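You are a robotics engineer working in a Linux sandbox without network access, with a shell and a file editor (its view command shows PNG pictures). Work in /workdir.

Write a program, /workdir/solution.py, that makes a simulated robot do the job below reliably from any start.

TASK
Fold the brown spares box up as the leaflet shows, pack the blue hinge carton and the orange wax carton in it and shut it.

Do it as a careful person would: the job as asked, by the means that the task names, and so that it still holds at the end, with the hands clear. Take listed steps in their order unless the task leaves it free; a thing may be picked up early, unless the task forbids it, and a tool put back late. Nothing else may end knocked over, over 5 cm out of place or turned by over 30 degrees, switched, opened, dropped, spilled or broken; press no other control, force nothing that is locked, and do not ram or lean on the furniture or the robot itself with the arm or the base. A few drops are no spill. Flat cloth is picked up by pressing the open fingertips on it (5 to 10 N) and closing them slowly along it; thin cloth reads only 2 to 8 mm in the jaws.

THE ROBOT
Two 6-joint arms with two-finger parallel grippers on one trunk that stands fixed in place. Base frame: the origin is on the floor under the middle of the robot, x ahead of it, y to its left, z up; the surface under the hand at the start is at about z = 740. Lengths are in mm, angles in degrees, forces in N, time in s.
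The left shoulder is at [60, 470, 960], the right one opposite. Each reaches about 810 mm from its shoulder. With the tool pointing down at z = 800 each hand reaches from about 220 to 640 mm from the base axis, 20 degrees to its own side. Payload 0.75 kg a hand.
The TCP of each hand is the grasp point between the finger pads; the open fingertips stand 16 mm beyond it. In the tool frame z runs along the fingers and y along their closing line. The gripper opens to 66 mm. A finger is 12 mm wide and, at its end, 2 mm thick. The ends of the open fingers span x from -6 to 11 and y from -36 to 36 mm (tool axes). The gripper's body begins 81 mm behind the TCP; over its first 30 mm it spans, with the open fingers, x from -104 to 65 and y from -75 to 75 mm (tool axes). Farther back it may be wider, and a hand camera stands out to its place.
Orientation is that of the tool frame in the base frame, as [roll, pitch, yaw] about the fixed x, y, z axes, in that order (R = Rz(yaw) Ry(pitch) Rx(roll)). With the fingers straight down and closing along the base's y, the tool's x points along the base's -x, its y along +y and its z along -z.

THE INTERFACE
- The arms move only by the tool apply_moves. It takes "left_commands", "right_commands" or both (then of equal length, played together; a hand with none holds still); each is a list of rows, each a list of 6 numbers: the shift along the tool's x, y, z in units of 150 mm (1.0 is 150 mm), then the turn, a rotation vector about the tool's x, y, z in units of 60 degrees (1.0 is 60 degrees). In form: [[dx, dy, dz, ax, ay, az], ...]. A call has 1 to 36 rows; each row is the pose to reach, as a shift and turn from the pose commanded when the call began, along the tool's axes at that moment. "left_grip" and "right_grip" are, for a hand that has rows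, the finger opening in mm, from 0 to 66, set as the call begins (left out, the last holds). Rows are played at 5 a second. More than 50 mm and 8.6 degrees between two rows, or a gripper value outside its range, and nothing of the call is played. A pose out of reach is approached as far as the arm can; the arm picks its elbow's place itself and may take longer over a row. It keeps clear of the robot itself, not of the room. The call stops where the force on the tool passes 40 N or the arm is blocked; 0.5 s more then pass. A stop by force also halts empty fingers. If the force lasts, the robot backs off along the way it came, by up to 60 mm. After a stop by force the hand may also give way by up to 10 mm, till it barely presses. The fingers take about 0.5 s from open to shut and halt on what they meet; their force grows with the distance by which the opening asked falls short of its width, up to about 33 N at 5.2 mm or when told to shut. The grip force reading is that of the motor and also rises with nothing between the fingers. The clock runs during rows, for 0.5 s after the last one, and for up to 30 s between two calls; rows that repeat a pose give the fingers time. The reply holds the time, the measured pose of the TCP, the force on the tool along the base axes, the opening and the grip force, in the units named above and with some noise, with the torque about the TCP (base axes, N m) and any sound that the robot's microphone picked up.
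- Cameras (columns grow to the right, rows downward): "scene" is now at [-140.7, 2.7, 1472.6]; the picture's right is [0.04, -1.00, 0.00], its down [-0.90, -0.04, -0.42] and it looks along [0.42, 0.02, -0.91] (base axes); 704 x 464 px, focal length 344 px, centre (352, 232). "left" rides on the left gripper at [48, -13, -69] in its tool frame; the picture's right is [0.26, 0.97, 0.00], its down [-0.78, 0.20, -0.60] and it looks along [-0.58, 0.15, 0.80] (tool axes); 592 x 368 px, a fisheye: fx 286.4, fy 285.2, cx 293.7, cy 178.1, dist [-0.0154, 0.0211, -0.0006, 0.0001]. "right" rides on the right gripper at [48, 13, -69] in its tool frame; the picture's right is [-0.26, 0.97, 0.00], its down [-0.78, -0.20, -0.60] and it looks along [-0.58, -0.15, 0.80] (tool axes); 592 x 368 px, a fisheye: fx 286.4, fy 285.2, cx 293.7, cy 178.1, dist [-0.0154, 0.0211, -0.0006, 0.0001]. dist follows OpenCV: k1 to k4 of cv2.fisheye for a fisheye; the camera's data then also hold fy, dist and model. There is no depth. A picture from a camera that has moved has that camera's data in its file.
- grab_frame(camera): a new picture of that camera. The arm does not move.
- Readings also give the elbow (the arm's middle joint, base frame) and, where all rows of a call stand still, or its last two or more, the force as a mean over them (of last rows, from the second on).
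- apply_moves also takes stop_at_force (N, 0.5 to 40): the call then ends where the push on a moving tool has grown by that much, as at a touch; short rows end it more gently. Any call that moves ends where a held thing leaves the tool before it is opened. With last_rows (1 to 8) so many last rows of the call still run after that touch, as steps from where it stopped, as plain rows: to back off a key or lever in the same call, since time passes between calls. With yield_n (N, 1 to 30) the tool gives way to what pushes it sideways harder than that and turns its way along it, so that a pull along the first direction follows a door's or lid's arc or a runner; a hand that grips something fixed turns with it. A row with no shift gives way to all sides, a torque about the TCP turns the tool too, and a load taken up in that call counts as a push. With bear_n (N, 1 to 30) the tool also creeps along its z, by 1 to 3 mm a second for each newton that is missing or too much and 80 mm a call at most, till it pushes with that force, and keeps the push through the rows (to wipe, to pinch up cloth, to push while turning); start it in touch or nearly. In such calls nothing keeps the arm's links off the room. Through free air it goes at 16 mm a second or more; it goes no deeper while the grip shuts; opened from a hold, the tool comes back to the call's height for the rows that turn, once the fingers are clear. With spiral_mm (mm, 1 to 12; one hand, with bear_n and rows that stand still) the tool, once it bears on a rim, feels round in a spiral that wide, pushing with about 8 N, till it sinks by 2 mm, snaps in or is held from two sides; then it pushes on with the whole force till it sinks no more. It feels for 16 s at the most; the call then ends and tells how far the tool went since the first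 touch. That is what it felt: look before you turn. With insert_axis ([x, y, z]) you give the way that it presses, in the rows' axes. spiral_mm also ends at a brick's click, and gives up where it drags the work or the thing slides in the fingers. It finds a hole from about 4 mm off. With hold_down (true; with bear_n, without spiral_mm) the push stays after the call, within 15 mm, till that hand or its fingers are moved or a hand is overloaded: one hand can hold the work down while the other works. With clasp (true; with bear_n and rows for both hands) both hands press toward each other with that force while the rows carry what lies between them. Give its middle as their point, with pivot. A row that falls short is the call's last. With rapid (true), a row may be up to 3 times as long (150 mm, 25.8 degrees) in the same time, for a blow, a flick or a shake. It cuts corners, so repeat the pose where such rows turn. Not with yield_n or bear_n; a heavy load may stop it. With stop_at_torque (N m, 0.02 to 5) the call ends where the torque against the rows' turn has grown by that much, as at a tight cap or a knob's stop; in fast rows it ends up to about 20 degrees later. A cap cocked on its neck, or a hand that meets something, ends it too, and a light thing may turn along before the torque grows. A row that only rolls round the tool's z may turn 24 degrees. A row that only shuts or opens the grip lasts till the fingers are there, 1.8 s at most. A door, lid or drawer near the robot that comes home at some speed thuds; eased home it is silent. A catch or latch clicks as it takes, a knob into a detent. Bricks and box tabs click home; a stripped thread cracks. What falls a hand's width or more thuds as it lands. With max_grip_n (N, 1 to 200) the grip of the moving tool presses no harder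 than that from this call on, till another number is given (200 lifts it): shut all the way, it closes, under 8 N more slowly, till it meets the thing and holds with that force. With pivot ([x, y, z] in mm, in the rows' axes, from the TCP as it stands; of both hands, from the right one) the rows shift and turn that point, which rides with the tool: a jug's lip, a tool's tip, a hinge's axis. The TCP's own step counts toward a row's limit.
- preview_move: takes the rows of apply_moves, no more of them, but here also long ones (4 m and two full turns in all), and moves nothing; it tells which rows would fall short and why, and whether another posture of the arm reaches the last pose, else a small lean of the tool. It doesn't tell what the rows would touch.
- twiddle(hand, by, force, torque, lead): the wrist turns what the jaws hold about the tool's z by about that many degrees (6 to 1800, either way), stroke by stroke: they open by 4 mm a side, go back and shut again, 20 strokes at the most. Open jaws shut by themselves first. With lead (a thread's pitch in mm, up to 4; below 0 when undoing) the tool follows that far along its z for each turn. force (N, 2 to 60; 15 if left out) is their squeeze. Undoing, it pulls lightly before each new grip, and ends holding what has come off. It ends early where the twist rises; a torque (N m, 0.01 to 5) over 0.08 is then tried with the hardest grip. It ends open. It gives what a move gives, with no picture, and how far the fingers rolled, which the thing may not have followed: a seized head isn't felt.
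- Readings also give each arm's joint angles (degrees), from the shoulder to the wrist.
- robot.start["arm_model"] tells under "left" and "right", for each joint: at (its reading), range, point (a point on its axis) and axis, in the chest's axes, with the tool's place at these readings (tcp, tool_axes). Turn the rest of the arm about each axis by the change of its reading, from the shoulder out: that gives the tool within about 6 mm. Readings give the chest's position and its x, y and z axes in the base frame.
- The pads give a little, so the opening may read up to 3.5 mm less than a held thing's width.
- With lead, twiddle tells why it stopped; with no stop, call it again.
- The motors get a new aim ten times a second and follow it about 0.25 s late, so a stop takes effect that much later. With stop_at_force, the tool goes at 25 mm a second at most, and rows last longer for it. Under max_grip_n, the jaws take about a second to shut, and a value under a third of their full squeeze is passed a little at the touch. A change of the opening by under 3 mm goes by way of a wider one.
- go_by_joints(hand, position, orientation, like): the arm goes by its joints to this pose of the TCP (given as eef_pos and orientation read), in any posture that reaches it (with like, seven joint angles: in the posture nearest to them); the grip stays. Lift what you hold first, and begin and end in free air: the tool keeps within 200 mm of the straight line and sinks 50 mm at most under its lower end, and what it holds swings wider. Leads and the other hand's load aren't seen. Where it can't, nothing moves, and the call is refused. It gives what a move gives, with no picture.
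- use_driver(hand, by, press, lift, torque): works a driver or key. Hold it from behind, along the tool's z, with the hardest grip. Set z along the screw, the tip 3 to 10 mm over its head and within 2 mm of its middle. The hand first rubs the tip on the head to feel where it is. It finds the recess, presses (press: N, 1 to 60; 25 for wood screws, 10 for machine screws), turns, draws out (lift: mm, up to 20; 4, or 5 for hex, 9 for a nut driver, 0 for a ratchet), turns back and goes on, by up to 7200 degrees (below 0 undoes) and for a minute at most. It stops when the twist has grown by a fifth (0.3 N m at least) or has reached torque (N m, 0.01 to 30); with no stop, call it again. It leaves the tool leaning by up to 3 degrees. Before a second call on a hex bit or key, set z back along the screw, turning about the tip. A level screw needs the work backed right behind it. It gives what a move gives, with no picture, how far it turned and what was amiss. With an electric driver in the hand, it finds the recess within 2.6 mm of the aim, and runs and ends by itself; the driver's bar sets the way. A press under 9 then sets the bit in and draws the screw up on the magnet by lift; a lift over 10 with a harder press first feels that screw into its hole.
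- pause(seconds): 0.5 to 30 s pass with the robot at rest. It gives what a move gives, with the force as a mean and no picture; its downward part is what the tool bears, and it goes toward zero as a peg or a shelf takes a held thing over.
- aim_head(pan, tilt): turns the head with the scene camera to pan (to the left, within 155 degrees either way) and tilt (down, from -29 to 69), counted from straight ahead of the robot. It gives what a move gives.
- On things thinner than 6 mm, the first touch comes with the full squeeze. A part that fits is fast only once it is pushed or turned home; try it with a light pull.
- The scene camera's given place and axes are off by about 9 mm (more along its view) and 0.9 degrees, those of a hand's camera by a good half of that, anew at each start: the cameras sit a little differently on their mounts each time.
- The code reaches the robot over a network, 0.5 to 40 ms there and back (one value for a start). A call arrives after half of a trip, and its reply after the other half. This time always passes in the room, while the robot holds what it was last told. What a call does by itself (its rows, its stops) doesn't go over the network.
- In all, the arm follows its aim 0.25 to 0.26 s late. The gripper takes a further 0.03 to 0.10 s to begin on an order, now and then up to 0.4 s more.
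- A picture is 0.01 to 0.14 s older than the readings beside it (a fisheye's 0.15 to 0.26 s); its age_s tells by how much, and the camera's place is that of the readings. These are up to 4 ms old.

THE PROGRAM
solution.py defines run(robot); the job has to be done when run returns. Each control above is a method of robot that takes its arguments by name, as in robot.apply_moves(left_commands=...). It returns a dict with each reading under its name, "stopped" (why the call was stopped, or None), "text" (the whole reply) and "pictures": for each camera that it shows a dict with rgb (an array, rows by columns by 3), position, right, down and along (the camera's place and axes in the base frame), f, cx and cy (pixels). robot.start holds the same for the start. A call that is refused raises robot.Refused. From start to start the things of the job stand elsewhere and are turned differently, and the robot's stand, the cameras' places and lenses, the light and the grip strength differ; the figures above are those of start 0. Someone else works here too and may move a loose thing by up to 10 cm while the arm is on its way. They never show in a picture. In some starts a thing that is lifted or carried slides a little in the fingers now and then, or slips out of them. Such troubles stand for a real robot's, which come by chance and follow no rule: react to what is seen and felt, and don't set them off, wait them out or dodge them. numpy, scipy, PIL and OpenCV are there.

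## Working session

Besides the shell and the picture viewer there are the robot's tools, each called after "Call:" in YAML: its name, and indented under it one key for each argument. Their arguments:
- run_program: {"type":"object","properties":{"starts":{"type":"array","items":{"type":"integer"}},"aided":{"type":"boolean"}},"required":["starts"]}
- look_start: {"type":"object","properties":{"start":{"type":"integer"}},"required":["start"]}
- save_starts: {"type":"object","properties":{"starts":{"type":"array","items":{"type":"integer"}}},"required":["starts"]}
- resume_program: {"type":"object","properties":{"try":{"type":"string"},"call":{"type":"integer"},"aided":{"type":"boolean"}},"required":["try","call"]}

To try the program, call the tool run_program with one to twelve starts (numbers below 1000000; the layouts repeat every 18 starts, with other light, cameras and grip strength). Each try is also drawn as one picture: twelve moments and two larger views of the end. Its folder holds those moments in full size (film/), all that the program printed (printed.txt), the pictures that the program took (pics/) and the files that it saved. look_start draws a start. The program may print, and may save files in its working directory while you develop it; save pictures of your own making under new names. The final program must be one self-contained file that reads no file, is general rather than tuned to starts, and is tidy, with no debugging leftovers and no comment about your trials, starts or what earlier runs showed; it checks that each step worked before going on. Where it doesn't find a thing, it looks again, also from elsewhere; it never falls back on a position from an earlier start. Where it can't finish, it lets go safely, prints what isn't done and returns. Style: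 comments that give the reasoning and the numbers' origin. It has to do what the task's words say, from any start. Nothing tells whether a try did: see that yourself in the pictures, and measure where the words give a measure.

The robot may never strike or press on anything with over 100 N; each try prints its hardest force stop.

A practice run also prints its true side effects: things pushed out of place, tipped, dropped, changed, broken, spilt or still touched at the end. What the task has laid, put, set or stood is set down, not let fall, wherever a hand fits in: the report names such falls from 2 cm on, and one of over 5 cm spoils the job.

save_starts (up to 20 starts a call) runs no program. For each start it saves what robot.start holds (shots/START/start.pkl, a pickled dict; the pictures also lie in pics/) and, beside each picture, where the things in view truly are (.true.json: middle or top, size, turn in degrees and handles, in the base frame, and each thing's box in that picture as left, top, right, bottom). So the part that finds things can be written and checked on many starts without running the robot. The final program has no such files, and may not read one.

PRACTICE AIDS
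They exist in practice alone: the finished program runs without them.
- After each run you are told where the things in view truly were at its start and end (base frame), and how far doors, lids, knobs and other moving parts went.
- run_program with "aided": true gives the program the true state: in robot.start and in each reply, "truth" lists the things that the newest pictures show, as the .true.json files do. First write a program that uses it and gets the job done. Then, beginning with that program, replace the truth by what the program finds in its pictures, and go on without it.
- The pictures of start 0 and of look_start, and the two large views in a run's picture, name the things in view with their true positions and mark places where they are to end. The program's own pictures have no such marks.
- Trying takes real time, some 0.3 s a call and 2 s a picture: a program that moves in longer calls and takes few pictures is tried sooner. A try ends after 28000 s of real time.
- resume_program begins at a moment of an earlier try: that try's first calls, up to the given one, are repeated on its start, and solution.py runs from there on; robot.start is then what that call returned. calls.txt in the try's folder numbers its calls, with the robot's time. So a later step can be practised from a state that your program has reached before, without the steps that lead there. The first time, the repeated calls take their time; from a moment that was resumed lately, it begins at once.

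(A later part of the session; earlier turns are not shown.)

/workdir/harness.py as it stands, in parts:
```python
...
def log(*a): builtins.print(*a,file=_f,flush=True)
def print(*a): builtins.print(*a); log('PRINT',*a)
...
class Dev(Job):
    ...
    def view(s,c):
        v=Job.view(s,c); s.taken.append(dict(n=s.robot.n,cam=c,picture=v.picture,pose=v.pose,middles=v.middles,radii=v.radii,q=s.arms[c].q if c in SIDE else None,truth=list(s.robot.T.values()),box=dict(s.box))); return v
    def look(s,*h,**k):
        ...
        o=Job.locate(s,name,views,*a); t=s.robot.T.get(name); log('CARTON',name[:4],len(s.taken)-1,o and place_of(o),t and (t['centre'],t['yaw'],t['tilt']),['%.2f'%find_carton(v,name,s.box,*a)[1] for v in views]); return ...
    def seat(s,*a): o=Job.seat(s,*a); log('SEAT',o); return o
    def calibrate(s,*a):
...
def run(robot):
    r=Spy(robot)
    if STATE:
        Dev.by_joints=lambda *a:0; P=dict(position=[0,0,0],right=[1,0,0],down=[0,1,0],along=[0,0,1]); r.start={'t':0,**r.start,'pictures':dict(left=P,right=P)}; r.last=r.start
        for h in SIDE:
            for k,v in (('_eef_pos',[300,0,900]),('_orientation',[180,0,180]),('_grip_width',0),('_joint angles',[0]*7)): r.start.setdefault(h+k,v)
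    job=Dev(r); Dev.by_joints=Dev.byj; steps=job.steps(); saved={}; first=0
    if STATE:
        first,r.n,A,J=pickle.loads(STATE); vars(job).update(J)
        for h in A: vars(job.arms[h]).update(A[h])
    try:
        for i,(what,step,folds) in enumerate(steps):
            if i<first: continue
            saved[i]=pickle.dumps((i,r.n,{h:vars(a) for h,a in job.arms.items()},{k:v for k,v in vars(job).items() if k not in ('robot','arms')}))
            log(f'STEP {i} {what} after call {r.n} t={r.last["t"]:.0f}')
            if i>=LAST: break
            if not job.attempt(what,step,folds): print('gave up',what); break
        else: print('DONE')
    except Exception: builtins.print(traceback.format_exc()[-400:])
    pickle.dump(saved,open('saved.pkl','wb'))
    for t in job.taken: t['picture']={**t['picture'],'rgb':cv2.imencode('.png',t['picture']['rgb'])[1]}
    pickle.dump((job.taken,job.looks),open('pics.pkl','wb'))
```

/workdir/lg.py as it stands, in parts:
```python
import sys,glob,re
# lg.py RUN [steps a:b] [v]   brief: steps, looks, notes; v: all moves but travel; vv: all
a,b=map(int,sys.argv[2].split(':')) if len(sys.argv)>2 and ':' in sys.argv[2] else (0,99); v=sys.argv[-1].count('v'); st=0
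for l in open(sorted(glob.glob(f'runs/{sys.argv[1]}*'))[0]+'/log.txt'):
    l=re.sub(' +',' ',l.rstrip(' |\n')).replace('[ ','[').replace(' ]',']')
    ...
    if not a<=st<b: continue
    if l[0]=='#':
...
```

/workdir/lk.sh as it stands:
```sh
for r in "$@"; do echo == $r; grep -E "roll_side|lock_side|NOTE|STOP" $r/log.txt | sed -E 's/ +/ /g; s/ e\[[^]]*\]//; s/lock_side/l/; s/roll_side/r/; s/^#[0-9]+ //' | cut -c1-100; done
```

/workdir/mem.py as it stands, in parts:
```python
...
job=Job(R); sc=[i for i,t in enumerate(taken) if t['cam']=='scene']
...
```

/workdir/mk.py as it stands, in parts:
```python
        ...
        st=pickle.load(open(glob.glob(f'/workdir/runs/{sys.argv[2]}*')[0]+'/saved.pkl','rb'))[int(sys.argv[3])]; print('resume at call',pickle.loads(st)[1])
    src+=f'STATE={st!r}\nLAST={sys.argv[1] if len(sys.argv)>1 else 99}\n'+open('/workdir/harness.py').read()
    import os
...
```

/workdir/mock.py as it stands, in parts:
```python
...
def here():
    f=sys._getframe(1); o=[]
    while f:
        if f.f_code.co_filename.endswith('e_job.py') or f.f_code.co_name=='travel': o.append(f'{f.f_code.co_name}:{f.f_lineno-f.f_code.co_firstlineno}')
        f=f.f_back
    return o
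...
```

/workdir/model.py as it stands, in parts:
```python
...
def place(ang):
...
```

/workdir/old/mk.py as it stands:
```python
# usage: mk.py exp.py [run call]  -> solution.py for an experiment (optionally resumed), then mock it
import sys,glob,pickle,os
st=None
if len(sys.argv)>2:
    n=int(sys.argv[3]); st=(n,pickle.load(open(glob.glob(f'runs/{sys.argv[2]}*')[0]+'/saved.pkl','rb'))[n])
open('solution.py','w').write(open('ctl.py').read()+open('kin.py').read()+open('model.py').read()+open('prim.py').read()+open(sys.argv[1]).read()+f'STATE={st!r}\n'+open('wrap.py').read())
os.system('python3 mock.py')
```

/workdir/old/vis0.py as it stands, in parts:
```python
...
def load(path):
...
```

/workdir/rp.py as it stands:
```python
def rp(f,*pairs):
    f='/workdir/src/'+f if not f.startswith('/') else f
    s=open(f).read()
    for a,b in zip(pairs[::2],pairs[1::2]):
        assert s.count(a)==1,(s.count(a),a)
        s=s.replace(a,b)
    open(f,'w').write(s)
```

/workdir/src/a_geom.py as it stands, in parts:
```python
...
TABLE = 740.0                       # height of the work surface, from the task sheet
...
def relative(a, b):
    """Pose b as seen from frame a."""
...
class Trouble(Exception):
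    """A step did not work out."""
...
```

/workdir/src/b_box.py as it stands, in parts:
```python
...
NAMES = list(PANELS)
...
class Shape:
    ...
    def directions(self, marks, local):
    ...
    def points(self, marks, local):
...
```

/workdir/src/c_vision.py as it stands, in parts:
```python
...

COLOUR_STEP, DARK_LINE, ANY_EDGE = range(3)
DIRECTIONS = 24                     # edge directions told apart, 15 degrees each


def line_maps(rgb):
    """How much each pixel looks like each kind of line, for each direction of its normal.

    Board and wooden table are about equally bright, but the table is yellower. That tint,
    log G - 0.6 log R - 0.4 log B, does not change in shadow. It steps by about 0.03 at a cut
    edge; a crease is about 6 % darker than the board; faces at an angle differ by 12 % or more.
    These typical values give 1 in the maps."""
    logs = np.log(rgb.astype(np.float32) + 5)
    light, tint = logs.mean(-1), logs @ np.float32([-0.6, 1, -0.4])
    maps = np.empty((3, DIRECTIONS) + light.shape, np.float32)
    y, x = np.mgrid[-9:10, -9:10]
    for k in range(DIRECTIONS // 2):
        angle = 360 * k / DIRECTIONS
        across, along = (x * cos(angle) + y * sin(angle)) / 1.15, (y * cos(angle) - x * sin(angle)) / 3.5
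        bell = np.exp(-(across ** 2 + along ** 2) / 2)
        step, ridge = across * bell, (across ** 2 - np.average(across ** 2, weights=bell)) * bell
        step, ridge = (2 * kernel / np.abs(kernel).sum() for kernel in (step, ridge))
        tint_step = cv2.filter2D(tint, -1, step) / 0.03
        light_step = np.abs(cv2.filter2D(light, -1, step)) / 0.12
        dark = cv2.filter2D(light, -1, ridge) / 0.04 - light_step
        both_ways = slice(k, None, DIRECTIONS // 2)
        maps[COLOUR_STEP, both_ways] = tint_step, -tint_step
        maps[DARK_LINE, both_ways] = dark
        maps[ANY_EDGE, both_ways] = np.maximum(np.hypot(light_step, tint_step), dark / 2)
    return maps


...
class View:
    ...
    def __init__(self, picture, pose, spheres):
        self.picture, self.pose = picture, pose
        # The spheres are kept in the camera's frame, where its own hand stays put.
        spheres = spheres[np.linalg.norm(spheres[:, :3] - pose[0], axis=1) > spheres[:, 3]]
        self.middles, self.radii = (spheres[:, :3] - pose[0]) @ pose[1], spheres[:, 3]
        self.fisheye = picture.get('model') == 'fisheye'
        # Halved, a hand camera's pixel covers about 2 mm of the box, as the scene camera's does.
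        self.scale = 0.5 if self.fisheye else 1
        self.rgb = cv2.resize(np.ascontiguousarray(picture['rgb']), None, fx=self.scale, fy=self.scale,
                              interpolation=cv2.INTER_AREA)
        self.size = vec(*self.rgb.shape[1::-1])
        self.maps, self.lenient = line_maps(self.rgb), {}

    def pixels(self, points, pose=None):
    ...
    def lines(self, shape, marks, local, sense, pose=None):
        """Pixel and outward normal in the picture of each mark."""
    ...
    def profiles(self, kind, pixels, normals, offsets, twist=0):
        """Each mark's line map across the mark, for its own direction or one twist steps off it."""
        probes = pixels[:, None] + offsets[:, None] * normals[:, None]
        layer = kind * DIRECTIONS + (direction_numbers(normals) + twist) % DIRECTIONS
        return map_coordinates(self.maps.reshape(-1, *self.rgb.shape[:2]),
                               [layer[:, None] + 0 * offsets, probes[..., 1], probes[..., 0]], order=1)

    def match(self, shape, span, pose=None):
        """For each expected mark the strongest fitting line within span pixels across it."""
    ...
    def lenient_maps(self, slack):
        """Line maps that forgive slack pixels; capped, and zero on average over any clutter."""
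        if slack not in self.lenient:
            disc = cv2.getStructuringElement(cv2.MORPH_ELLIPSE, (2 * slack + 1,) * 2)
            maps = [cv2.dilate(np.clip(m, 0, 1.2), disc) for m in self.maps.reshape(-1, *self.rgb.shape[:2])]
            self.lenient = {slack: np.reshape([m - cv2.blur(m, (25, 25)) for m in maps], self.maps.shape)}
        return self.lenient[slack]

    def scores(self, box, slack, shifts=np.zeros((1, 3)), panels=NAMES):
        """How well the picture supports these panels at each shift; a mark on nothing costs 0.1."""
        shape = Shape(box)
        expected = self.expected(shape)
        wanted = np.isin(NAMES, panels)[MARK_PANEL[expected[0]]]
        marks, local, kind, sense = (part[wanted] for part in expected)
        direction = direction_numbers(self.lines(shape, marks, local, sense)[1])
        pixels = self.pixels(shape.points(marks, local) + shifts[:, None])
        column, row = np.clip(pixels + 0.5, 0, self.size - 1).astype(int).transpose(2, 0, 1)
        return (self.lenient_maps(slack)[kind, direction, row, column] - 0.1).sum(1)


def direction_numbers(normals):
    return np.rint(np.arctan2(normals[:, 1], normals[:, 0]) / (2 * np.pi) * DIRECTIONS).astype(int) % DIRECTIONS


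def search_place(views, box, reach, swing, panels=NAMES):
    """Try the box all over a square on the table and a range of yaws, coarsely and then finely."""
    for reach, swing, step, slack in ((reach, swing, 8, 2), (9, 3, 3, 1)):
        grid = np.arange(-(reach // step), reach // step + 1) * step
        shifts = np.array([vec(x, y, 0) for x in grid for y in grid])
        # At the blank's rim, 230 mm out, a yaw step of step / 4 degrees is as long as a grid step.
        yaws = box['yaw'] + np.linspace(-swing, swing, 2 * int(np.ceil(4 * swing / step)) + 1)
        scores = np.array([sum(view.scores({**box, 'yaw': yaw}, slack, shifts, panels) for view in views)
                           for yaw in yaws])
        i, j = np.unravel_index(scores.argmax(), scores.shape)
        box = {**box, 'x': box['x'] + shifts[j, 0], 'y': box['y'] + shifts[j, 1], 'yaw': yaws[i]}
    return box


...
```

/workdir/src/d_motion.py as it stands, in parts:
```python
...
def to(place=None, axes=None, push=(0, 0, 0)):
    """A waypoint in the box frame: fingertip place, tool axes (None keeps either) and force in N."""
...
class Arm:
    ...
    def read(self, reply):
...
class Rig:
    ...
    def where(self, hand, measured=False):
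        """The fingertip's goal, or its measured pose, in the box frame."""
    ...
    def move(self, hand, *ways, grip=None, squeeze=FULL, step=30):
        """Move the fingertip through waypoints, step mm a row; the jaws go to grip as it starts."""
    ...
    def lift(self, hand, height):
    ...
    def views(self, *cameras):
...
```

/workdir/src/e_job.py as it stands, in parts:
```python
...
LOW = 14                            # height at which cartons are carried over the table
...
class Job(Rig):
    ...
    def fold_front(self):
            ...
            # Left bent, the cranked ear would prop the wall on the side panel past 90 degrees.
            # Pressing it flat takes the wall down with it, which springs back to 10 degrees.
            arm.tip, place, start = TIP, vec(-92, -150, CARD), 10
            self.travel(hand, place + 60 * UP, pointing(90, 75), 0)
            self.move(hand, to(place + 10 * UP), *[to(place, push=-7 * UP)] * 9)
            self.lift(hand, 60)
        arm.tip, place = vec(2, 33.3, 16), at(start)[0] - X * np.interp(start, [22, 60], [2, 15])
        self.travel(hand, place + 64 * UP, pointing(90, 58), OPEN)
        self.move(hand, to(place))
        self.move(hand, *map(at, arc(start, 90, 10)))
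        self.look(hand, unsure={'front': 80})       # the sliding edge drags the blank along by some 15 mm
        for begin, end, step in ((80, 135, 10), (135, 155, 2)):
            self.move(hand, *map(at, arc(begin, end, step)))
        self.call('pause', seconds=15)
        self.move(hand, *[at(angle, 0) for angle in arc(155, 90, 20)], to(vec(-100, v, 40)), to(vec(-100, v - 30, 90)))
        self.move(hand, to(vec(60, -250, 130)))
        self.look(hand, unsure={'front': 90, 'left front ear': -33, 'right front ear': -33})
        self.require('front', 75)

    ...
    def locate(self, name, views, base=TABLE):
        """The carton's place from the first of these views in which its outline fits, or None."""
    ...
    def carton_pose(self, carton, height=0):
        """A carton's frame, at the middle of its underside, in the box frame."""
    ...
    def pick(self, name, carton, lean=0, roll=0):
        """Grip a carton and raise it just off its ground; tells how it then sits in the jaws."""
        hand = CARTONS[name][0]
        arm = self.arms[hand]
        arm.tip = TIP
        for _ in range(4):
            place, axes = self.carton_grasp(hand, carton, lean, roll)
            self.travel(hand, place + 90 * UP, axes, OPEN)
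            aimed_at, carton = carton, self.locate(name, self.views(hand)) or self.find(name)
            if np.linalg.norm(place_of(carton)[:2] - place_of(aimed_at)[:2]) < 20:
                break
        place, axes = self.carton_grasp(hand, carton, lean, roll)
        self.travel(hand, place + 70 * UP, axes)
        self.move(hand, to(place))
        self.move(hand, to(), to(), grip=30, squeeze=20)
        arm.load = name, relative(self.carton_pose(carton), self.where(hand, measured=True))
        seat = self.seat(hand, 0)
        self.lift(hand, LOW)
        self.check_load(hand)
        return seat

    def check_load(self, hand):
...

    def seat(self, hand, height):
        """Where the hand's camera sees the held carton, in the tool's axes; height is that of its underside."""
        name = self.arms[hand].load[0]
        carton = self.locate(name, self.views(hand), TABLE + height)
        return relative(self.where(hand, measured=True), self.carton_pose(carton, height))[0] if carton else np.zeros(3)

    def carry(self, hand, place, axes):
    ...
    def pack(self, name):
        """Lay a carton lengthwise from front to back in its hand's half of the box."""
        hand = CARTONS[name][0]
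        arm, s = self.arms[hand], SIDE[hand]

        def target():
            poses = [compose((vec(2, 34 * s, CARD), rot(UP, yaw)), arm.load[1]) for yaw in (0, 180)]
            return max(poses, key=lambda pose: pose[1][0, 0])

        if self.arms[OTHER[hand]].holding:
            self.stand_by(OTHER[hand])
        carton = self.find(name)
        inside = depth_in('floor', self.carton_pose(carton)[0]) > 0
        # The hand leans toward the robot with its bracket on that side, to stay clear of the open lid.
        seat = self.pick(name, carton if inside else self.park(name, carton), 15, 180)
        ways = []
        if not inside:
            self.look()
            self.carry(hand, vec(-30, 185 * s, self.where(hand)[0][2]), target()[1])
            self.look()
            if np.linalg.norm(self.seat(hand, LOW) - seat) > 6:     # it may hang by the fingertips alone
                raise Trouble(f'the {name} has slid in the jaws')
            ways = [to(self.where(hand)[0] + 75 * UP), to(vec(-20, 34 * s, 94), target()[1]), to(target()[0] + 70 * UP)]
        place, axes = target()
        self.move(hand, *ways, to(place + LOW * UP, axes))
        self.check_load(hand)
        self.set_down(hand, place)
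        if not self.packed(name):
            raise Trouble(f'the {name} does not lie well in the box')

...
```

```bash
cd /workdir && python3 replay.py 085_start33 > /tmp/before.txt & cd /workdir; sleep 3; python3 - <<'E'
from rp import rp
rp('c_vision.py',
"""COLOUR_STEP, DARK_LINE, ANY_EDGE = range(3)
DIRECTIONS = 24                     # edge directions told apart, 15 degrees each
""","""COLOUR_STEP, REVERSE_STEP, DARK_LINE, ANY_EDGE = range(4)
DIRECTIONS = 12                     # line directions told apart, 15 degrees each
LEVELS = 12                         # the maps are kept as bytes, with this value for a typical line
""",
'''    These typical values give 1 in the maps."""''','''    Each map is scaled by these typical values."""''',
"""    maps = np.empty((3, DIRECTIONS) + light.shape, np.float32)
""","""    maps = np.empty((4, DIRECTIONS) + light.shape, np.int8)
""",
"""    for k in range(DIRECTIONS // 2):
        angle = 360 * k / DIRECTIONS
""","""    for k in range(DIRECTIONS):
        angle = 180 * k / DIRECTIONS
""",
"""        both_ways = slice(k, None, DIRECTIONS // 2)
        maps[COLOUR_STEP, both_ways] = tint_step, -tint_step
        maps[DARK_LINE, both_ways] = dark
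        maps[ANY_EDGE, both_ways] = np.maximum(np.hypot(light_step, tint_step), dark / 2)
    return maps
""",'''        for kind, strength in ((COLOUR_STEP, tint_step), (REVERSE_STEP, -tint_step), (DARK_LINE, dark),
                               (ANY_EDGE, np.maximum(np.hypot(light_step, tint_step), dark / 2))):
            maps[kind, k] = np.clip(np.rint(strength * LEVELS), -127, 127)
    return maps.reshape(-1, *light.shape)


def map_numbers(kind, normals, twist=0):
    """Which line map belongs to each kind of line with its normal, turned by twist directions."""
    steps = np.rint(np.arctan2(normals[:, 1], normals[:, 0]) / np.pi * DIRECTIONS).astype(int) + twist
    reverse = (kind == COLOUR_STEP) & (steps % (2 * DIRECTIONS) >= DIRECTIONS)
    return np.where(reverse, REVERSE_STEP, kind) * DIRECTIONS + steps % DIRECTIONS
''',
"        self.maps, self.lenient = line_maps(self.rgb), {}\n","        self.maps = line_maps(self.rgb)\n",
"""        layer = kind * DIRECTIONS + (direction_numbers(normals) + twist) % DIRECTIONS
        return map_coordinates(self.maps.reshape(-1, *self.rgb.shape[:2]),
                               [layer[:, None] + 0 * offsets, probes[..., 1], probes[..., 0]], order=1)
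""","""        layers = map_numbers(kind, normals, twist)[:, None] + 0 * offsets
        return map_coordinates(self.maps, [layers, probes[..., 1], probes[..., 0]], float, order=1) / LEVELS
""",
'''        """Line maps that forgive slack pixels; capped, and zero on average over any clutter."""
        if slack not in self.lenient:
            disc = cv2.getStructuringElement(cv2.MORPH_ELLIPSE, (2 * slack + 1,) * 2)
            maps = [cv2.dilate(np.clip(m, 0, 1.2), disc) for m in self.maps.reshape(-1, *self.rgb.shape[:2])]
            self.lenient = {slack: np.reshape([m - cv2.blur(m, (25, 25)) for m in maps], self.maps.shape)}
        return self.lenient[slack]

    def scores(self, box, slack, shifts=np.zeros((1, 3)), panels=NAMES):
''','''        """Line maps, in percent, that forgive slack pixels; capped, and zero on average over any clutter."""
        disc, lenient = cv2.getStructuringElement(cv2.MORPH_ELLIPSE, (2 * slack + 1,) * 2), np.empty_like(self.maps)
        for i, layer in enumerate(self.maps):
            widened = cv2.dilate(np.clip(layer * np.float32(100 / LEVELS), 0, 120), disc)
            lenient[i] = np.rint(widened - cv2.blur(widened, (25, 25)))
        return lenient

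    def scores(self, box, lenient, shifts, panels):
''',
"        direction = direction_numbers(self.lines(shape, marks, local, sense)[1])\n","        layers = map_numbers(kind, self.lines(shape, marks, local, sense)[1])\n",
"""        return (self.lenient_maps(slack)[kind, direction, row, column] - 0.1).sum(1)


def direction_numbers(normals):
    return np.rint(np.arctan2(normals[:, 1], normals[:, 0]) / (2 * np.pi) * DIRECTIONS).astype(int) % DIRECTIONS
""","""        return (lenient[layers, row, column] / 100 - 0.1).sum(1)
""",
"""        scores = np.array([sum(view.scores({**box, 'yaw': yaw}, slack, shifts, panels) for view in views)
                           for yaw in yaws])
""","""        scores = np.zeros((len(yaws), len(shifts)))
        for view in views:
            lenient = view.lenient_maps(slack)
            scores += [view.scores({**box, 'yaw': yaw}, lenient, shifts, panels) for yaw in yaws]
""")
s=open('harness.py').read()
s=s.replace("picture=v.picture,pose","picture={**v.picture,'rgb':cv2.imencode('.png',v.picture['rgb'])[1]},pose").replace("    for t in job.taken: t['picture']={**t['picture'],'rgb':cv2.imencode('.png',t['picture']['rgb'])[1]}\n","")
s=s.replace("    pickle.dump(saved,","    import resource; log('PEAK MB',resource.getrusage(0).ru_maxrss//1024,'cpu',time.process_time())\n    pickle.dump(saved,")
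open('harness.py','w').write(s)
E
python3 mem.py 085_start29; python3 replay.py 085_start33 > /tmp/after.txt; wait; paste <(sed -E 's/ +/ /g' /tmp/before.txt | cut -c1-85) <(sed -E 's/ +/ /g' /tmp/after.txt | cut -c1-85) | head -50
```

```text
loaded peak MB 137 cpu 0.6 wall 0.0
blank peak MB 276 cpu 4.4 wall 3.8
shots peak MB 276 cpu 6.0 wall 5.5
blank2 peak MB 327 cpu 10.1 wall 9.6
cal peak MB 327 cpu 17.8 wall 17.2
[362.7  22.7  27.6] [ 7.2 -3.1  0.2  0.4 -0.3  0.2] [ 0.4  0.1 -0.4 -1.8  0.3  0.1 -0.4  1.7  0.3  0.1  1.  -0.3  0.   0.   0. ] [-0.7 -0.7  0.8  3.  -2.1  0.8  0.1 -1.7 -0.7 -1.1 -3.9 -7.6 -0.5 -0.   0. ]
0 0.1s 0.86 [-0.6 0.2 0.4]	0 0.1s 0.85 [-0.6 0.2 0.4]
1 0.7s 0.84 [-0.7 0.4 0.5] rbe=13/10	1 0.7s 0.83 [-0.7 0.4 0.5] rbe=13/10
2 1.4s 0.92 [-0.8 0.5 0.4] back=21/21 rbe=14/12	2 1.6s 0.92 [-0.8 0.5 0.4] back=21/21 rbe=14/12
3 0.1s 0.92 [-0.8 0.4 0.7]	3 0.1s 0.91 [-0.8 0.5 0.7]
4 0.6s 0.89 [-0.8 0.2 0.6] rfe=12/8	4 0.7s 0.90 [-0.9 0.2 0.5] rfe=11/8
5 1.0s 0.77 [-0.4 0.6 0.4] front=22/23 rfe=14/12	5 1.1s 0.78 [-0.3 0.6 0.4] front=22/23 rfe=14/12
6 0.5s 0.85 [-1.4 0.3 0.3] front=75/77	6 0.6s 0.82 [-1.5 0.1 0.5] front=77/77
7 2.0s 0.81 [0.2 2.2 0.1] front=90/93 lfe=-34/-33 rfe=-33/-33	7 2.0s 0.80 [0.1 2.2 0.1] front=90/93 lfe=-34/-33 rfe=-33/-33
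8 0.2s 0.88 [-1.2 0.9 0.4]	8 0.2s 0.87 [-1.2 0.9 0.4]
9 4.5s 0.78 [-0.2 0.9 0.8] back=92/92 lid=2/1 lbe=-40/-40 rbe=-41/-40 rw=-0/-2	9 4.5s 0.78 [-0.3 0.9 0.8] back=92/92 lid=2/1 lbe=-40/-40 rbe=-41/-40 rw=-0/-2
10 0.2s 0.79 [-1.3 0. 0.5]	10 0.2s 0.79 [-1.3 0. 0.5]
11 3.9s 0.77 [-2.2 1.1 -0.2] lfe=-31/-32 lbe=-40/-40	11 3.4s 0.77 [-2.1 1.1 -0.2] lfe=-31/-32 lbe=-40/-40
12 3.4s 0.78 [-1.2 0.6 -0.1] lfe=78/83 lbe=79/81	12 3.1s 0.77 [-1.2 0.5 -0.1] lfe=78/83 lbe=79/81
13 0.2s 0.81 [-1. 0.9 0.6]	13 0.2s 0.81 [-1. 0.9 0.7]
14 3.5s 0.75 [-0.8 1.6 0.5] rfe=-32/-32 rbe=-41/-40	14 7.8s 0.75 [-0.8 1.6 0.5] rfe=-32/-32 rbe=-41/-40
15 3.9s 0.81 [-0.6 1.1 0.7] rfe=77/81 rbe=81/82	15 3.5s 0.81 [-0.6 1.1 0.7] rfe=77/81 rbe=81/82
16 0.2s 0.81 [-1.2 1.4 0.6]	16 0.2s 0.81 [-1.2 1.3 0.6]
17 2.5s 0.68 [-0.7 1.2 0.4] ro=47/47 ri=13/13	17 2.4s 0.68 [-0.5 1.2 0.4] ro=47/47 ri=13/13
18 2.0s 0.70 [-0.6 1.2 0.7] ro=90/90	18 1.7s 0.70 [-0.6 1.3 0.7] ro=90/90
19 0.9s 0.75 [-0.8 0.7 0.2]	19 0.2s 0.75 [-0.6 0.6 0.3]
20 0.8s 0.74 [-1.1 1.3 0.2]	20 0.6s 0.75 [-1. 1.3 0.2]
21 2.7s 0.61 [0.1 1.7 0.7] lo=47/47 li=12/12	21 2.7s 0.61 [0. 1.7 0.7] lo=47/47 li=12/12
22 5.1s 0.60 [-0.1 0.1 0.6] lo=96/90	22 1.9s 0.60 [-0.2 0.1 0.6] lo=96/90
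23 2.3s 0.68 [-1.5 0.6 0.4] front=86/90	23 1.4s 0.69 [-1.5 0.7 0.4] front=86/90
24 0.1s 0.76 [-1.3 1. 0.5] front=85/90	24 0.1s 0.76 [-1.3 1. 0.5] front=85/90
25 0.2s 0.76 [-1.2 1. 0.6] front=86/90	25 0.1s 0.76 [-1.2 1. 0.6] front=86/90
26 0.7s 0.69 [-0.5 1.4 0.6] front=85/90	26 0.4s 0.69 [-0.5 1.4 0.6] front=85/90
27 0.5s 0.68 [-0.5 1. 0.7]	27 0.4s 0.68 [-0.4 1. 0.7]
28 0.3s 0.79 [-0.5 1.6 1.1]	28 0.2s 0.79 [-0.5 1.6 1.1]
29 3.3s 0.74 [-0.4 1.1 0.4] lid=1/0 flap=3/-0	29 2.8s 0.73 [-0.4 1.1 0.4] lid=1/0 flap=3/-0
30 4.1s 0.65 [-0.2 1.5 0.2] lid=3/1 flap=54/56 rw=-5/-5	30 4.1s 0.64 [-0.2 1.5 0.2] lid=3/1 flap=54/56 rw=-5/-5
31 5.3s 0.61 [-0.6 2. 0.1] back=88/88 lid=0/1 rw=85/85	31 5.0s 0.61 [-0.7 2.1 0.1] back=88/88 lid=1/1 rw=85/85
32 2.5s 0.59 [-1.9 0.2 0. ]	32 2.0s 0.59 [-1.9 0.2 0. ]
33 6.3s 0.52 [-0.1 0.9 0.5] lid=0/0 lw=1/0	33 7.0s 0.52 [0. 0.8 0.6] lid=0/0 lw=1/0
34 9.0s 0.55 [-0.4 1.5 0.7] back=89/88 lid=-1/-0 lw=87/86	34 8.8s 0.55 [-0.4 1.5 0.7] back=89/88 lid=-1/-0 lw=87/86
35 14.0s 0.57 [-1.5 1.6 0.8] lid=0/-0 flap=56/56	35 11.8s 0.56 [-1.5 1.5 0.8] lid=-0/-0 flap=56/56
36 3.9s 0.60 [-0.6 1.8 0.4] lid=75/77 flap=101/100	36 5.6s 0.58 [-0.5 1.8 0.6] lid=75/77 flap=95/100
37 7.7s 0.68 [-0.8 1.5 0.4] lid=87/91 lw=90/89 rw=91/89	37 6.7s 0.68 [-0.9 1.5 0.4] lid=87/91 lw=90/89 rw=91/89
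```

```bash
cd /workdir && python3 - <<'E'
from rp import rp
rp('c_vision.py',
"""        pixels = self.pixels(shape.points(marks, local) + shifts[:, None])
        column, row = np.clip(pixels + 0.5, 0, self.size - 1).astype(int).transpose(2, 0, 1)
        return (lenient[layers, row, column] / 100 - 0.1).sum(1)
""","""        points, scores = shape.points(marks, local), []
        for first in range(0, len(shifts), 200):    # in parts, to spare memory
            pixels = self.pixels(points + shifts[first:first + 200, None])
            column, row = np.clip(pixels + 0.5, 0, self.size - 1).astype(int).transpose(2, 0, 1)
            scores.append((lenient[layers, row, column] / 100 - 0.1).sum(1))
        return np.concatenate(scores)
""")
E
python3 mem.py 085_start29 | tail -3 | cut -c1-100; sh lk.sh runs/085_start{29,30,32,33} | grep -vE "r:|l:19|l:20"; python3 lg.py 085_start33 14:15 v | cut -c1-150 | head -30
```

```text
blank2 peak MB 255 cpu 10.2 wall 10.0
cal peak MB 255 cpu 18.5 wall 17.8
[362.7  22.7  27.6] [ 7.2 -3.1  0.2  0.4 -0.3  0.2] [ 0.4  0.1 -0.4 -1.8  0.3  0.1 -0.4  1.7  0.3  0
== runs/085_start29
l:11 R[-6 -106 18] F[12 13 -13] w8.4/18 | x=424 ri=111
l:12 R[-6 -106 18] F[10 11 -12] w8.4/18 |
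l:13 R[-7 -106 7] F[4 4 8] w9.2/5 |
l:15 R[-9 -106 5] F[-6 -5 6] w10.8/5 | y=-6 yaw=-1 ri=109
l:18 R[-8 -108 14] F[2 2 -11] w9.5/2 | tilt=3
l:11 R[-6 -108 18] F[6 6 -11] w8.4/24 | ri=105
l:12 R[-6 -107 20] F[1 0 -12] w8.9/6 |
NOTE 318 heard click, click
l:13 R[-6 -107 6] F[4 3 9] w9.2/5 | yaw=-0 tilt=0 ri=99
l:11 L[-6 107 18] F[12 -13 -13] w8.4/25 | yaw=-1 lt=70 li=110
l:12 L[-6 108 18] F[13 -13 -11] w8.9/5 |
NOTE 364 heard click, click
l:13 L[-7 108 6] F[1 -1 9] w9.2/5 | lt=83 li=97
== runs/085_start30
l:11 R[-8 -104 18] F[13 15 -12] w8.7/13 | x=429 y=9 yaw=2 rt=71 ri=109 front=91
l:12 R[-8 -105 18] F[12 14 -12] w8.6/13 |
NOTE 330 heard click, click
l:13 R[-8 -104 13] F[-8 -6 19] w8.8/13 | rt=80 ri=100
l:11 L[-6 107 19] F[14 -16 -13] w8.2/32 | x=427 lt=71 li=109
l:12 L[-8 108 19] F[9 -10 -11] w9.0/6 | y=10 yaw=3
NOTE 376 heard click, click
l:13 L[-8 108 4] F[0 0 9] w9.4/3 | lt=83 li=98
== runs/085_start32
l:11 R[-10 -103 16] F[14 17 -14] w8.3/33 | rt=71 ri=109 front=91
l:12 R[-10 -103 17] F[9 11 -14] w9.0/6 |
NOTE 306 heard click, click
l:13 R[-9 -104 6] F[2 4 8] w9.2/3 | rt=83 ri=98
l:11 L[-6 106 18] F[13 -17 -14] w8.3/24 | li=110 lt=70
l:12 L[-6 106 19] F[12 -16 -14] w8.3/24 |
l:13 L[-6 106 17] F[-4 3 27] w8.3/25 | li=108 lt=72
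NOTE 353 heard click, click
l:15 L[-10 107 3] F[-7 5 4] w9.9/1 | li=100 lt=81
STOP 452 stopped in row 4 (right hand): the held thing left the tool; the commanded pose is now the
STOP 453 stopped (right hand): the held thing left the tool; the commanded pose is now the measured
STOP 483 stopped in row 4 (left hand): the held thing left the tool; the commanded pose is now the 
== runs/085_start33
l:11 R[-7 -106 19] F[10 12 -13] w8.4/20 | x=427 rt=71 ri=109 front=91
l:12 R[-8 -106 19] F[12 13 -11] w9.0/6 | tilt=2
NOTE 306 heard click, click
l:13 R[-9 -106 4] F[1 1 9] w9.2/4 | tilt=0 rt=83 ri=98
l:11 L[-6 106 18] F[12 -16 -13] w8.4/24 | lt=71 li=110
l:12 L[-6 107 18] F[12 -13 -12] w9.0/5 |
NOTE 352 heard click, click
l:13 L[-7 107 5] F[4 -5 8] w9.0/4 | yaw=0 lt=83 li=98
STOP 373 stopped in row 3 (left hand): the force on the tool passed its limit at 53 N (the readings
STEP 14 pack the blue hinge carton after call 363 t=736
let_go:6 R[-67 -62 29] e[1 0 -3] w2.0/24
let_go:7 R[-102 -89 99] e[1 3 0] w30.0/0
CARTON blue 78 [326.6 438.9 89.7] ([330.0, 438.0, 749.0], 91.0, 0) ['0.93']
CARTON blue 79 [326.4 439.4 90.] ([330.0, 438.0, 749.0], 91.0, 0) ['0.97']
STOP 373 stopped in row 3 (left hand): the force on the tool passed its limit at 53 N (the readings
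pick:13 L[-91 440 19] e[4 1 14] w65.8/1
PRINT Trying to pack the blue hinge carton: stopped in row 3 (left hand): the force on the tool passed its limit at 53 N (the readings are from after 
BYJ 374 left back_off
back_off:14 L[-90 440 20] e[0 0 0] w66.1/0
back_off:15 L[-91 439 110] e[-1 -1 0] w66.1/0
BYJ 378 right back_off
back_off:14 R[-83 -291 190] e[0 0 0] w66.1/0
back_off:15 R[-83 -291 190] e[0 0 0] w66.1/0
LOOK23 #386 [426.4 1.9 0.9] err [-1.6 0.6 0.4]
CARTON blue 83 [368.2 412.4 89.6] ([371.0, 410.0, 749.0], 91.0, 0) ['0.93']
CARTON blue 84 [368. 411.2 90.3] ([371.0, 410.0, 749.0], 91.0, 0) ['0.98']
pick:13 L[-51 410 5] e[1 0 0] w66.1/0
pick:14 L[-52 409 4] e[0 -1 -1] w51.5/18
CARTON blue 85 [367.9 413.7 91.2] ([371.0, 410.0, 749.0], 91.0, 0) ['0.98']
SEAT [3.6 -0.1 3.9]
pick:17 L[-55 410 16] e[-3 0 -3] w51.5/18
carry:4 L[-92 438 19] e[2 0 0] w51.5/18
set_down:3 L[-94 439 4] e[0 1 0] w51.5/19
set_down:7 L[-94 439 3] e[0 1 -1] w59.4/0
set_down:8 L[-119 439 104] e[1 1 0] w59.4/0
CARTON blue 86 [325. 441. 90.] ([329.0, 440.0, 749.0], 90.0, 0) ['0.94']
pick:13 L[-96 441 6] e[-2 1 1] w66.1/0
pick:14 L[-97 442 5] e[-2 1 0] w51.5/18
CARTON blue 87 [323.7 440. 90.6] ([326.0, 440.0, 749.0], 90.0, 0) ['0.99']
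```

```bash
cd /workdir && cat > t.py <<'E'
import glob,re,numpy as np
np.set_printoptions(precision=1,suppress=True)
D=[]
for f in sorted(glob.glob('runs/0[78]*/log.txt')):
    L=open(f).read().split('\n'); C=[]
    for l in L:
        if l.startswith('CARTON'):
            m=re.match(r'CARTON \w+ \d+ \[(.*?)\]',l); C.append((np.array(m.group(1).split(),float) if m else None,l))
        if ' pick:17' in l and len(C)>1:
            if C[-1][0] is None or C[-2][0] is None: print(f,C[-1][1][:150]); continue
            d=C[-1][0]-C[-2][0]; d[2]=(d[2]+90)%180-90; D.append(d)
            if np.abs(d).max()>5: print(f[5:16],d,C[-2][1][6:110],'\n      ',C[-1][1][6:110])
D=np.array(D); print(len(D),np.percentile(np.abs(D),[50,90],axis=0))
E
python3 t.py
```

```text
075_start14 [-1.3  2.7 -7.7]  oran 85 [ 291.7 -291.    90. ] ([284.0, -295.0, 749.0], -91.0, 0) ['0.98'] 
        oran 86 [ 290.4 -288.3   82.3] ([285.0, -295.0, 749.0], -91.0, 0) ['0.94']
077_start22 [-2.9  0.9 -5.8]  oran 85 [ 290. -290.   90.] ([290.0, -296.0, 749.0], -90.0, 0) ['0.98'] 
        oran 86 [ 287.1 -289.1   84.2] ([289.0, -296.0, 749.0], -91.0, 0) ['0.95']
078_start21 [0.5 5.3 9.7]  blue 19 [434.1 360.7 135.2] ([433.0, 365.0, 749.0], 136.0, 0) ['1.00'] 
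        blue 20 [434.6 366.  144.9] ([432.0, 364.0, 749.0], 136.0, 0) ['0.91']
078_start21 [-3.7  2.6 -6.4]  oran 85 [ 288.3 -292.    90. ] ([291.0, -287.0, 749.0], 90.0, 0) ['0.96'] 
        oran 86 [ 284.6 -289.4   83.6] ([289.0, -287.0, 749.0], 90.0, 0) ['0.97']
runs/082_start23/log.txt CARTON blue 20 None ([431.0, 391.0, 749.0], -19.0, 0) ['0.00']
082_start25 [-1.6  2.9 -5.8]  oran 94 [ 288.9 -290.2   91.7] ([279.0, -292.0, 749.0], -89.0, 0) ['0.98'] 
        oran 95 [ 287.3 -287.3   85.9] ([280.0, -292.0, 749.0], -89.0, 0) ['0.96']
082_start28 [ 4.1 -0.1  7.6]  blue 19 [348.6 354.3  82.4] ([343.0, 354.0, 749.0], 82.0, 0) ['0.99'] 
        blue 20 [352.7 354.2  90. ] ([343.0, 354.0, 749.0], 82.0, 0) ['0.94']
runs/082_start28/log.txt CARTON oran 23 None ([385.0, -307.0, 749.0], -161.0, 0) ['0.00']
082_start28 [-2.7  2.4 -5.2]  oran 91 [ 289.8 -290.1   90. ] ([284.0, -289.0, 749.0], -90.0, 0) ['0.97'] 
        oran 92 [ 287.1 -287.7   84.8] ([283.0, -289.0, 749.0], -90.0, 0) ['0.96']
85 [[1.  1.  0.7]
 [2.7 2.8 4.6]]
```

```bash
cd /workdir && grep -h -B1 "^SEAT" runs/0[78]*/log.txt | grep CARTON | sed -E "s/.*\['(.*)'\]/\1/" | sort | uniq -c | tr '\n' ';'; echo; python3 lg.py 082_start25 14:15 v | cut -c1-130 | sed -n 3,22p
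```

```text
      2 0.00;      1 0.91;      4 0.93;      3 0.94;      3 0.95;     11 0.96;     19 0.97;     38 0.98;     38 0.99;      8 1.00;
let_go:7 R[-101 -91 99] e[0 2 0] w30.0/0
CARTON blue 76 [326.6 443.2 90.1] ([321.0, 437.0, 749.0], -91.0, 0) ['0.92']
CARTON blue 77 [326.8 439.8 90.2] ([321.0, 437.0, 749.0], -91.0, 0) ['0.95']
pick:13 L[-109 438 5] e[-2 -1 0] w65.9/0
pick:14 L[-109 438 4] e[-2 -1 -1] w51.3/21
CARTON blue 78 [326. 437.4 89.] ([322.0, 437.0, 749.0], -90.0, 0) ['0.98']
SEAT [0.6 -0.7 4.6]
pick:17 L[-111 438 18] e[-4 -1 -1] w51.3/21
LOOK22 #367 [427.4 0. -0.8] err [6.8 4.4 0.5]
carry:4 L[-29 185 20] e[1 0 0] w51.3/21
LOOK23 #371 [427.3 -0. -0.7] err [6.7 4.4 0.6]
CARTON blue 81 [412.3 183.3 2.] ([397.0, 181.0, 759.0], -1.0, 10) ['0.98']
SEAT [8.2 1. 8.4]
PRINT Trying to pack the blue hinge carton: the blue hinge carton has slid in the jaws
BYJ 374 left back_off
back_off:10 L[-27 184 20] e[0 0 0] w51.3/21
carry:4 L[-110 437 18] e[0 -1 -2] w51.3/21
set_down:3 L[-109 437 8] e[0 -2 4] w51.8/21
set_down:7 L[-110 438 3] e[-1 0 -1] w59.7/0
set_down:8 L[-135 437 105] e[-1 -1 0] w59.7/0
```

```bash
cd /workdir && python3 - <<'E'
from rp import rp
rp('e_job.py',
'''"""Grip a carton and raise it just off its ground; tells how it then sits in the jaws."""''','''"""Grip a carton and raise it just off its ground; gives its offset in the jaws."""''',
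"""        self.move(hand, to(place))
        self.move(hand, to(), to(), grip=30, squeeze=20)
        arm.load = name, relative(self.carton_pose(carton), self.where(hand, measured=True))
        seat = self.seat(hand, 0)
        self.lift(hand, LOW)
        self.check_load(hand)
        return seat
""","""        self.move(hand, to(place), step=12)
        if self.where(hand, measured=True)[0][2] > place[2] + 8:
            raise Trouble(f'a finger has come down on the {name}')
        self.move(hand, to(), to(), grip=30, squeeze=20)
        arm.load = name, relative(self.carton_pose(carton), self.where(hand, measured=True))
        offset = self.load_offset(hand, 0)
        self.lift(hand, LOW)
        self.check_load(hand)
        if np.linalg.norm(offset) > 12:             # the box leaves it 15 mm at either end
            raise Trouble(f'the {name} is gripped off its middle')
        return offset
""",
'''    def seat(self, hand, height):
        """Where the hand's camera sees the held carton, in the tool's axes; height is that of its underside."""
        name = self.arms[hand].load[0]
        carton = self.locate(name, self.views(hand), TABLE + height)
        return relative(self.where(hand, measured=True), self.carton_pose(carton, height))[0] if carton else np.zeros(3)
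''','''    def load_offset(self, hand, height):
        """How far off its intended seat the hand's camera sees a carton held at this height, in the tool's axes."""
        name, (p, R) = self.arms[hand].load
        carton = self.locate(name, self.views(hand), TABLE + height)
        if not carton:
            return np.zeros(3)
        return relative(self.where(hand, measured=True), self.carton_pose(carton, height))[0] + R.T @ p
''',
"        seat = self.pick(name, carton if inside","        offset = self.pick(name, carton if inside",
"            if np.linalg.norm(self.seat(hand, LOW) - seat) > 6:     # it may hang by the fingertips alone","            if np.linalg.norm(self.load_offset(hand, LOW) - offset) > 6:    # it may hang by the fingertips alone")
s=open('harness.py').read()
s=s.replace("def seat(s,*a): o=Job.seat(s,*a)","def load_offset(s,*a): o=Job.load_offset(s,*a)")
open('harness.py','w').write(s)
E
grep -n "seat" mock.py | cut -c1-200; sed -i 's/def seat/def load_offset/; s/\.seat=/.load_offset=/' mock.py; python3 mock.py 99 13 | tail -2; python3 mk.py 99
```

```text
  412 l clamp_front:12 fold_flap:3 f--blue 15
layout 13 493 calls 119 pics 996 s
```

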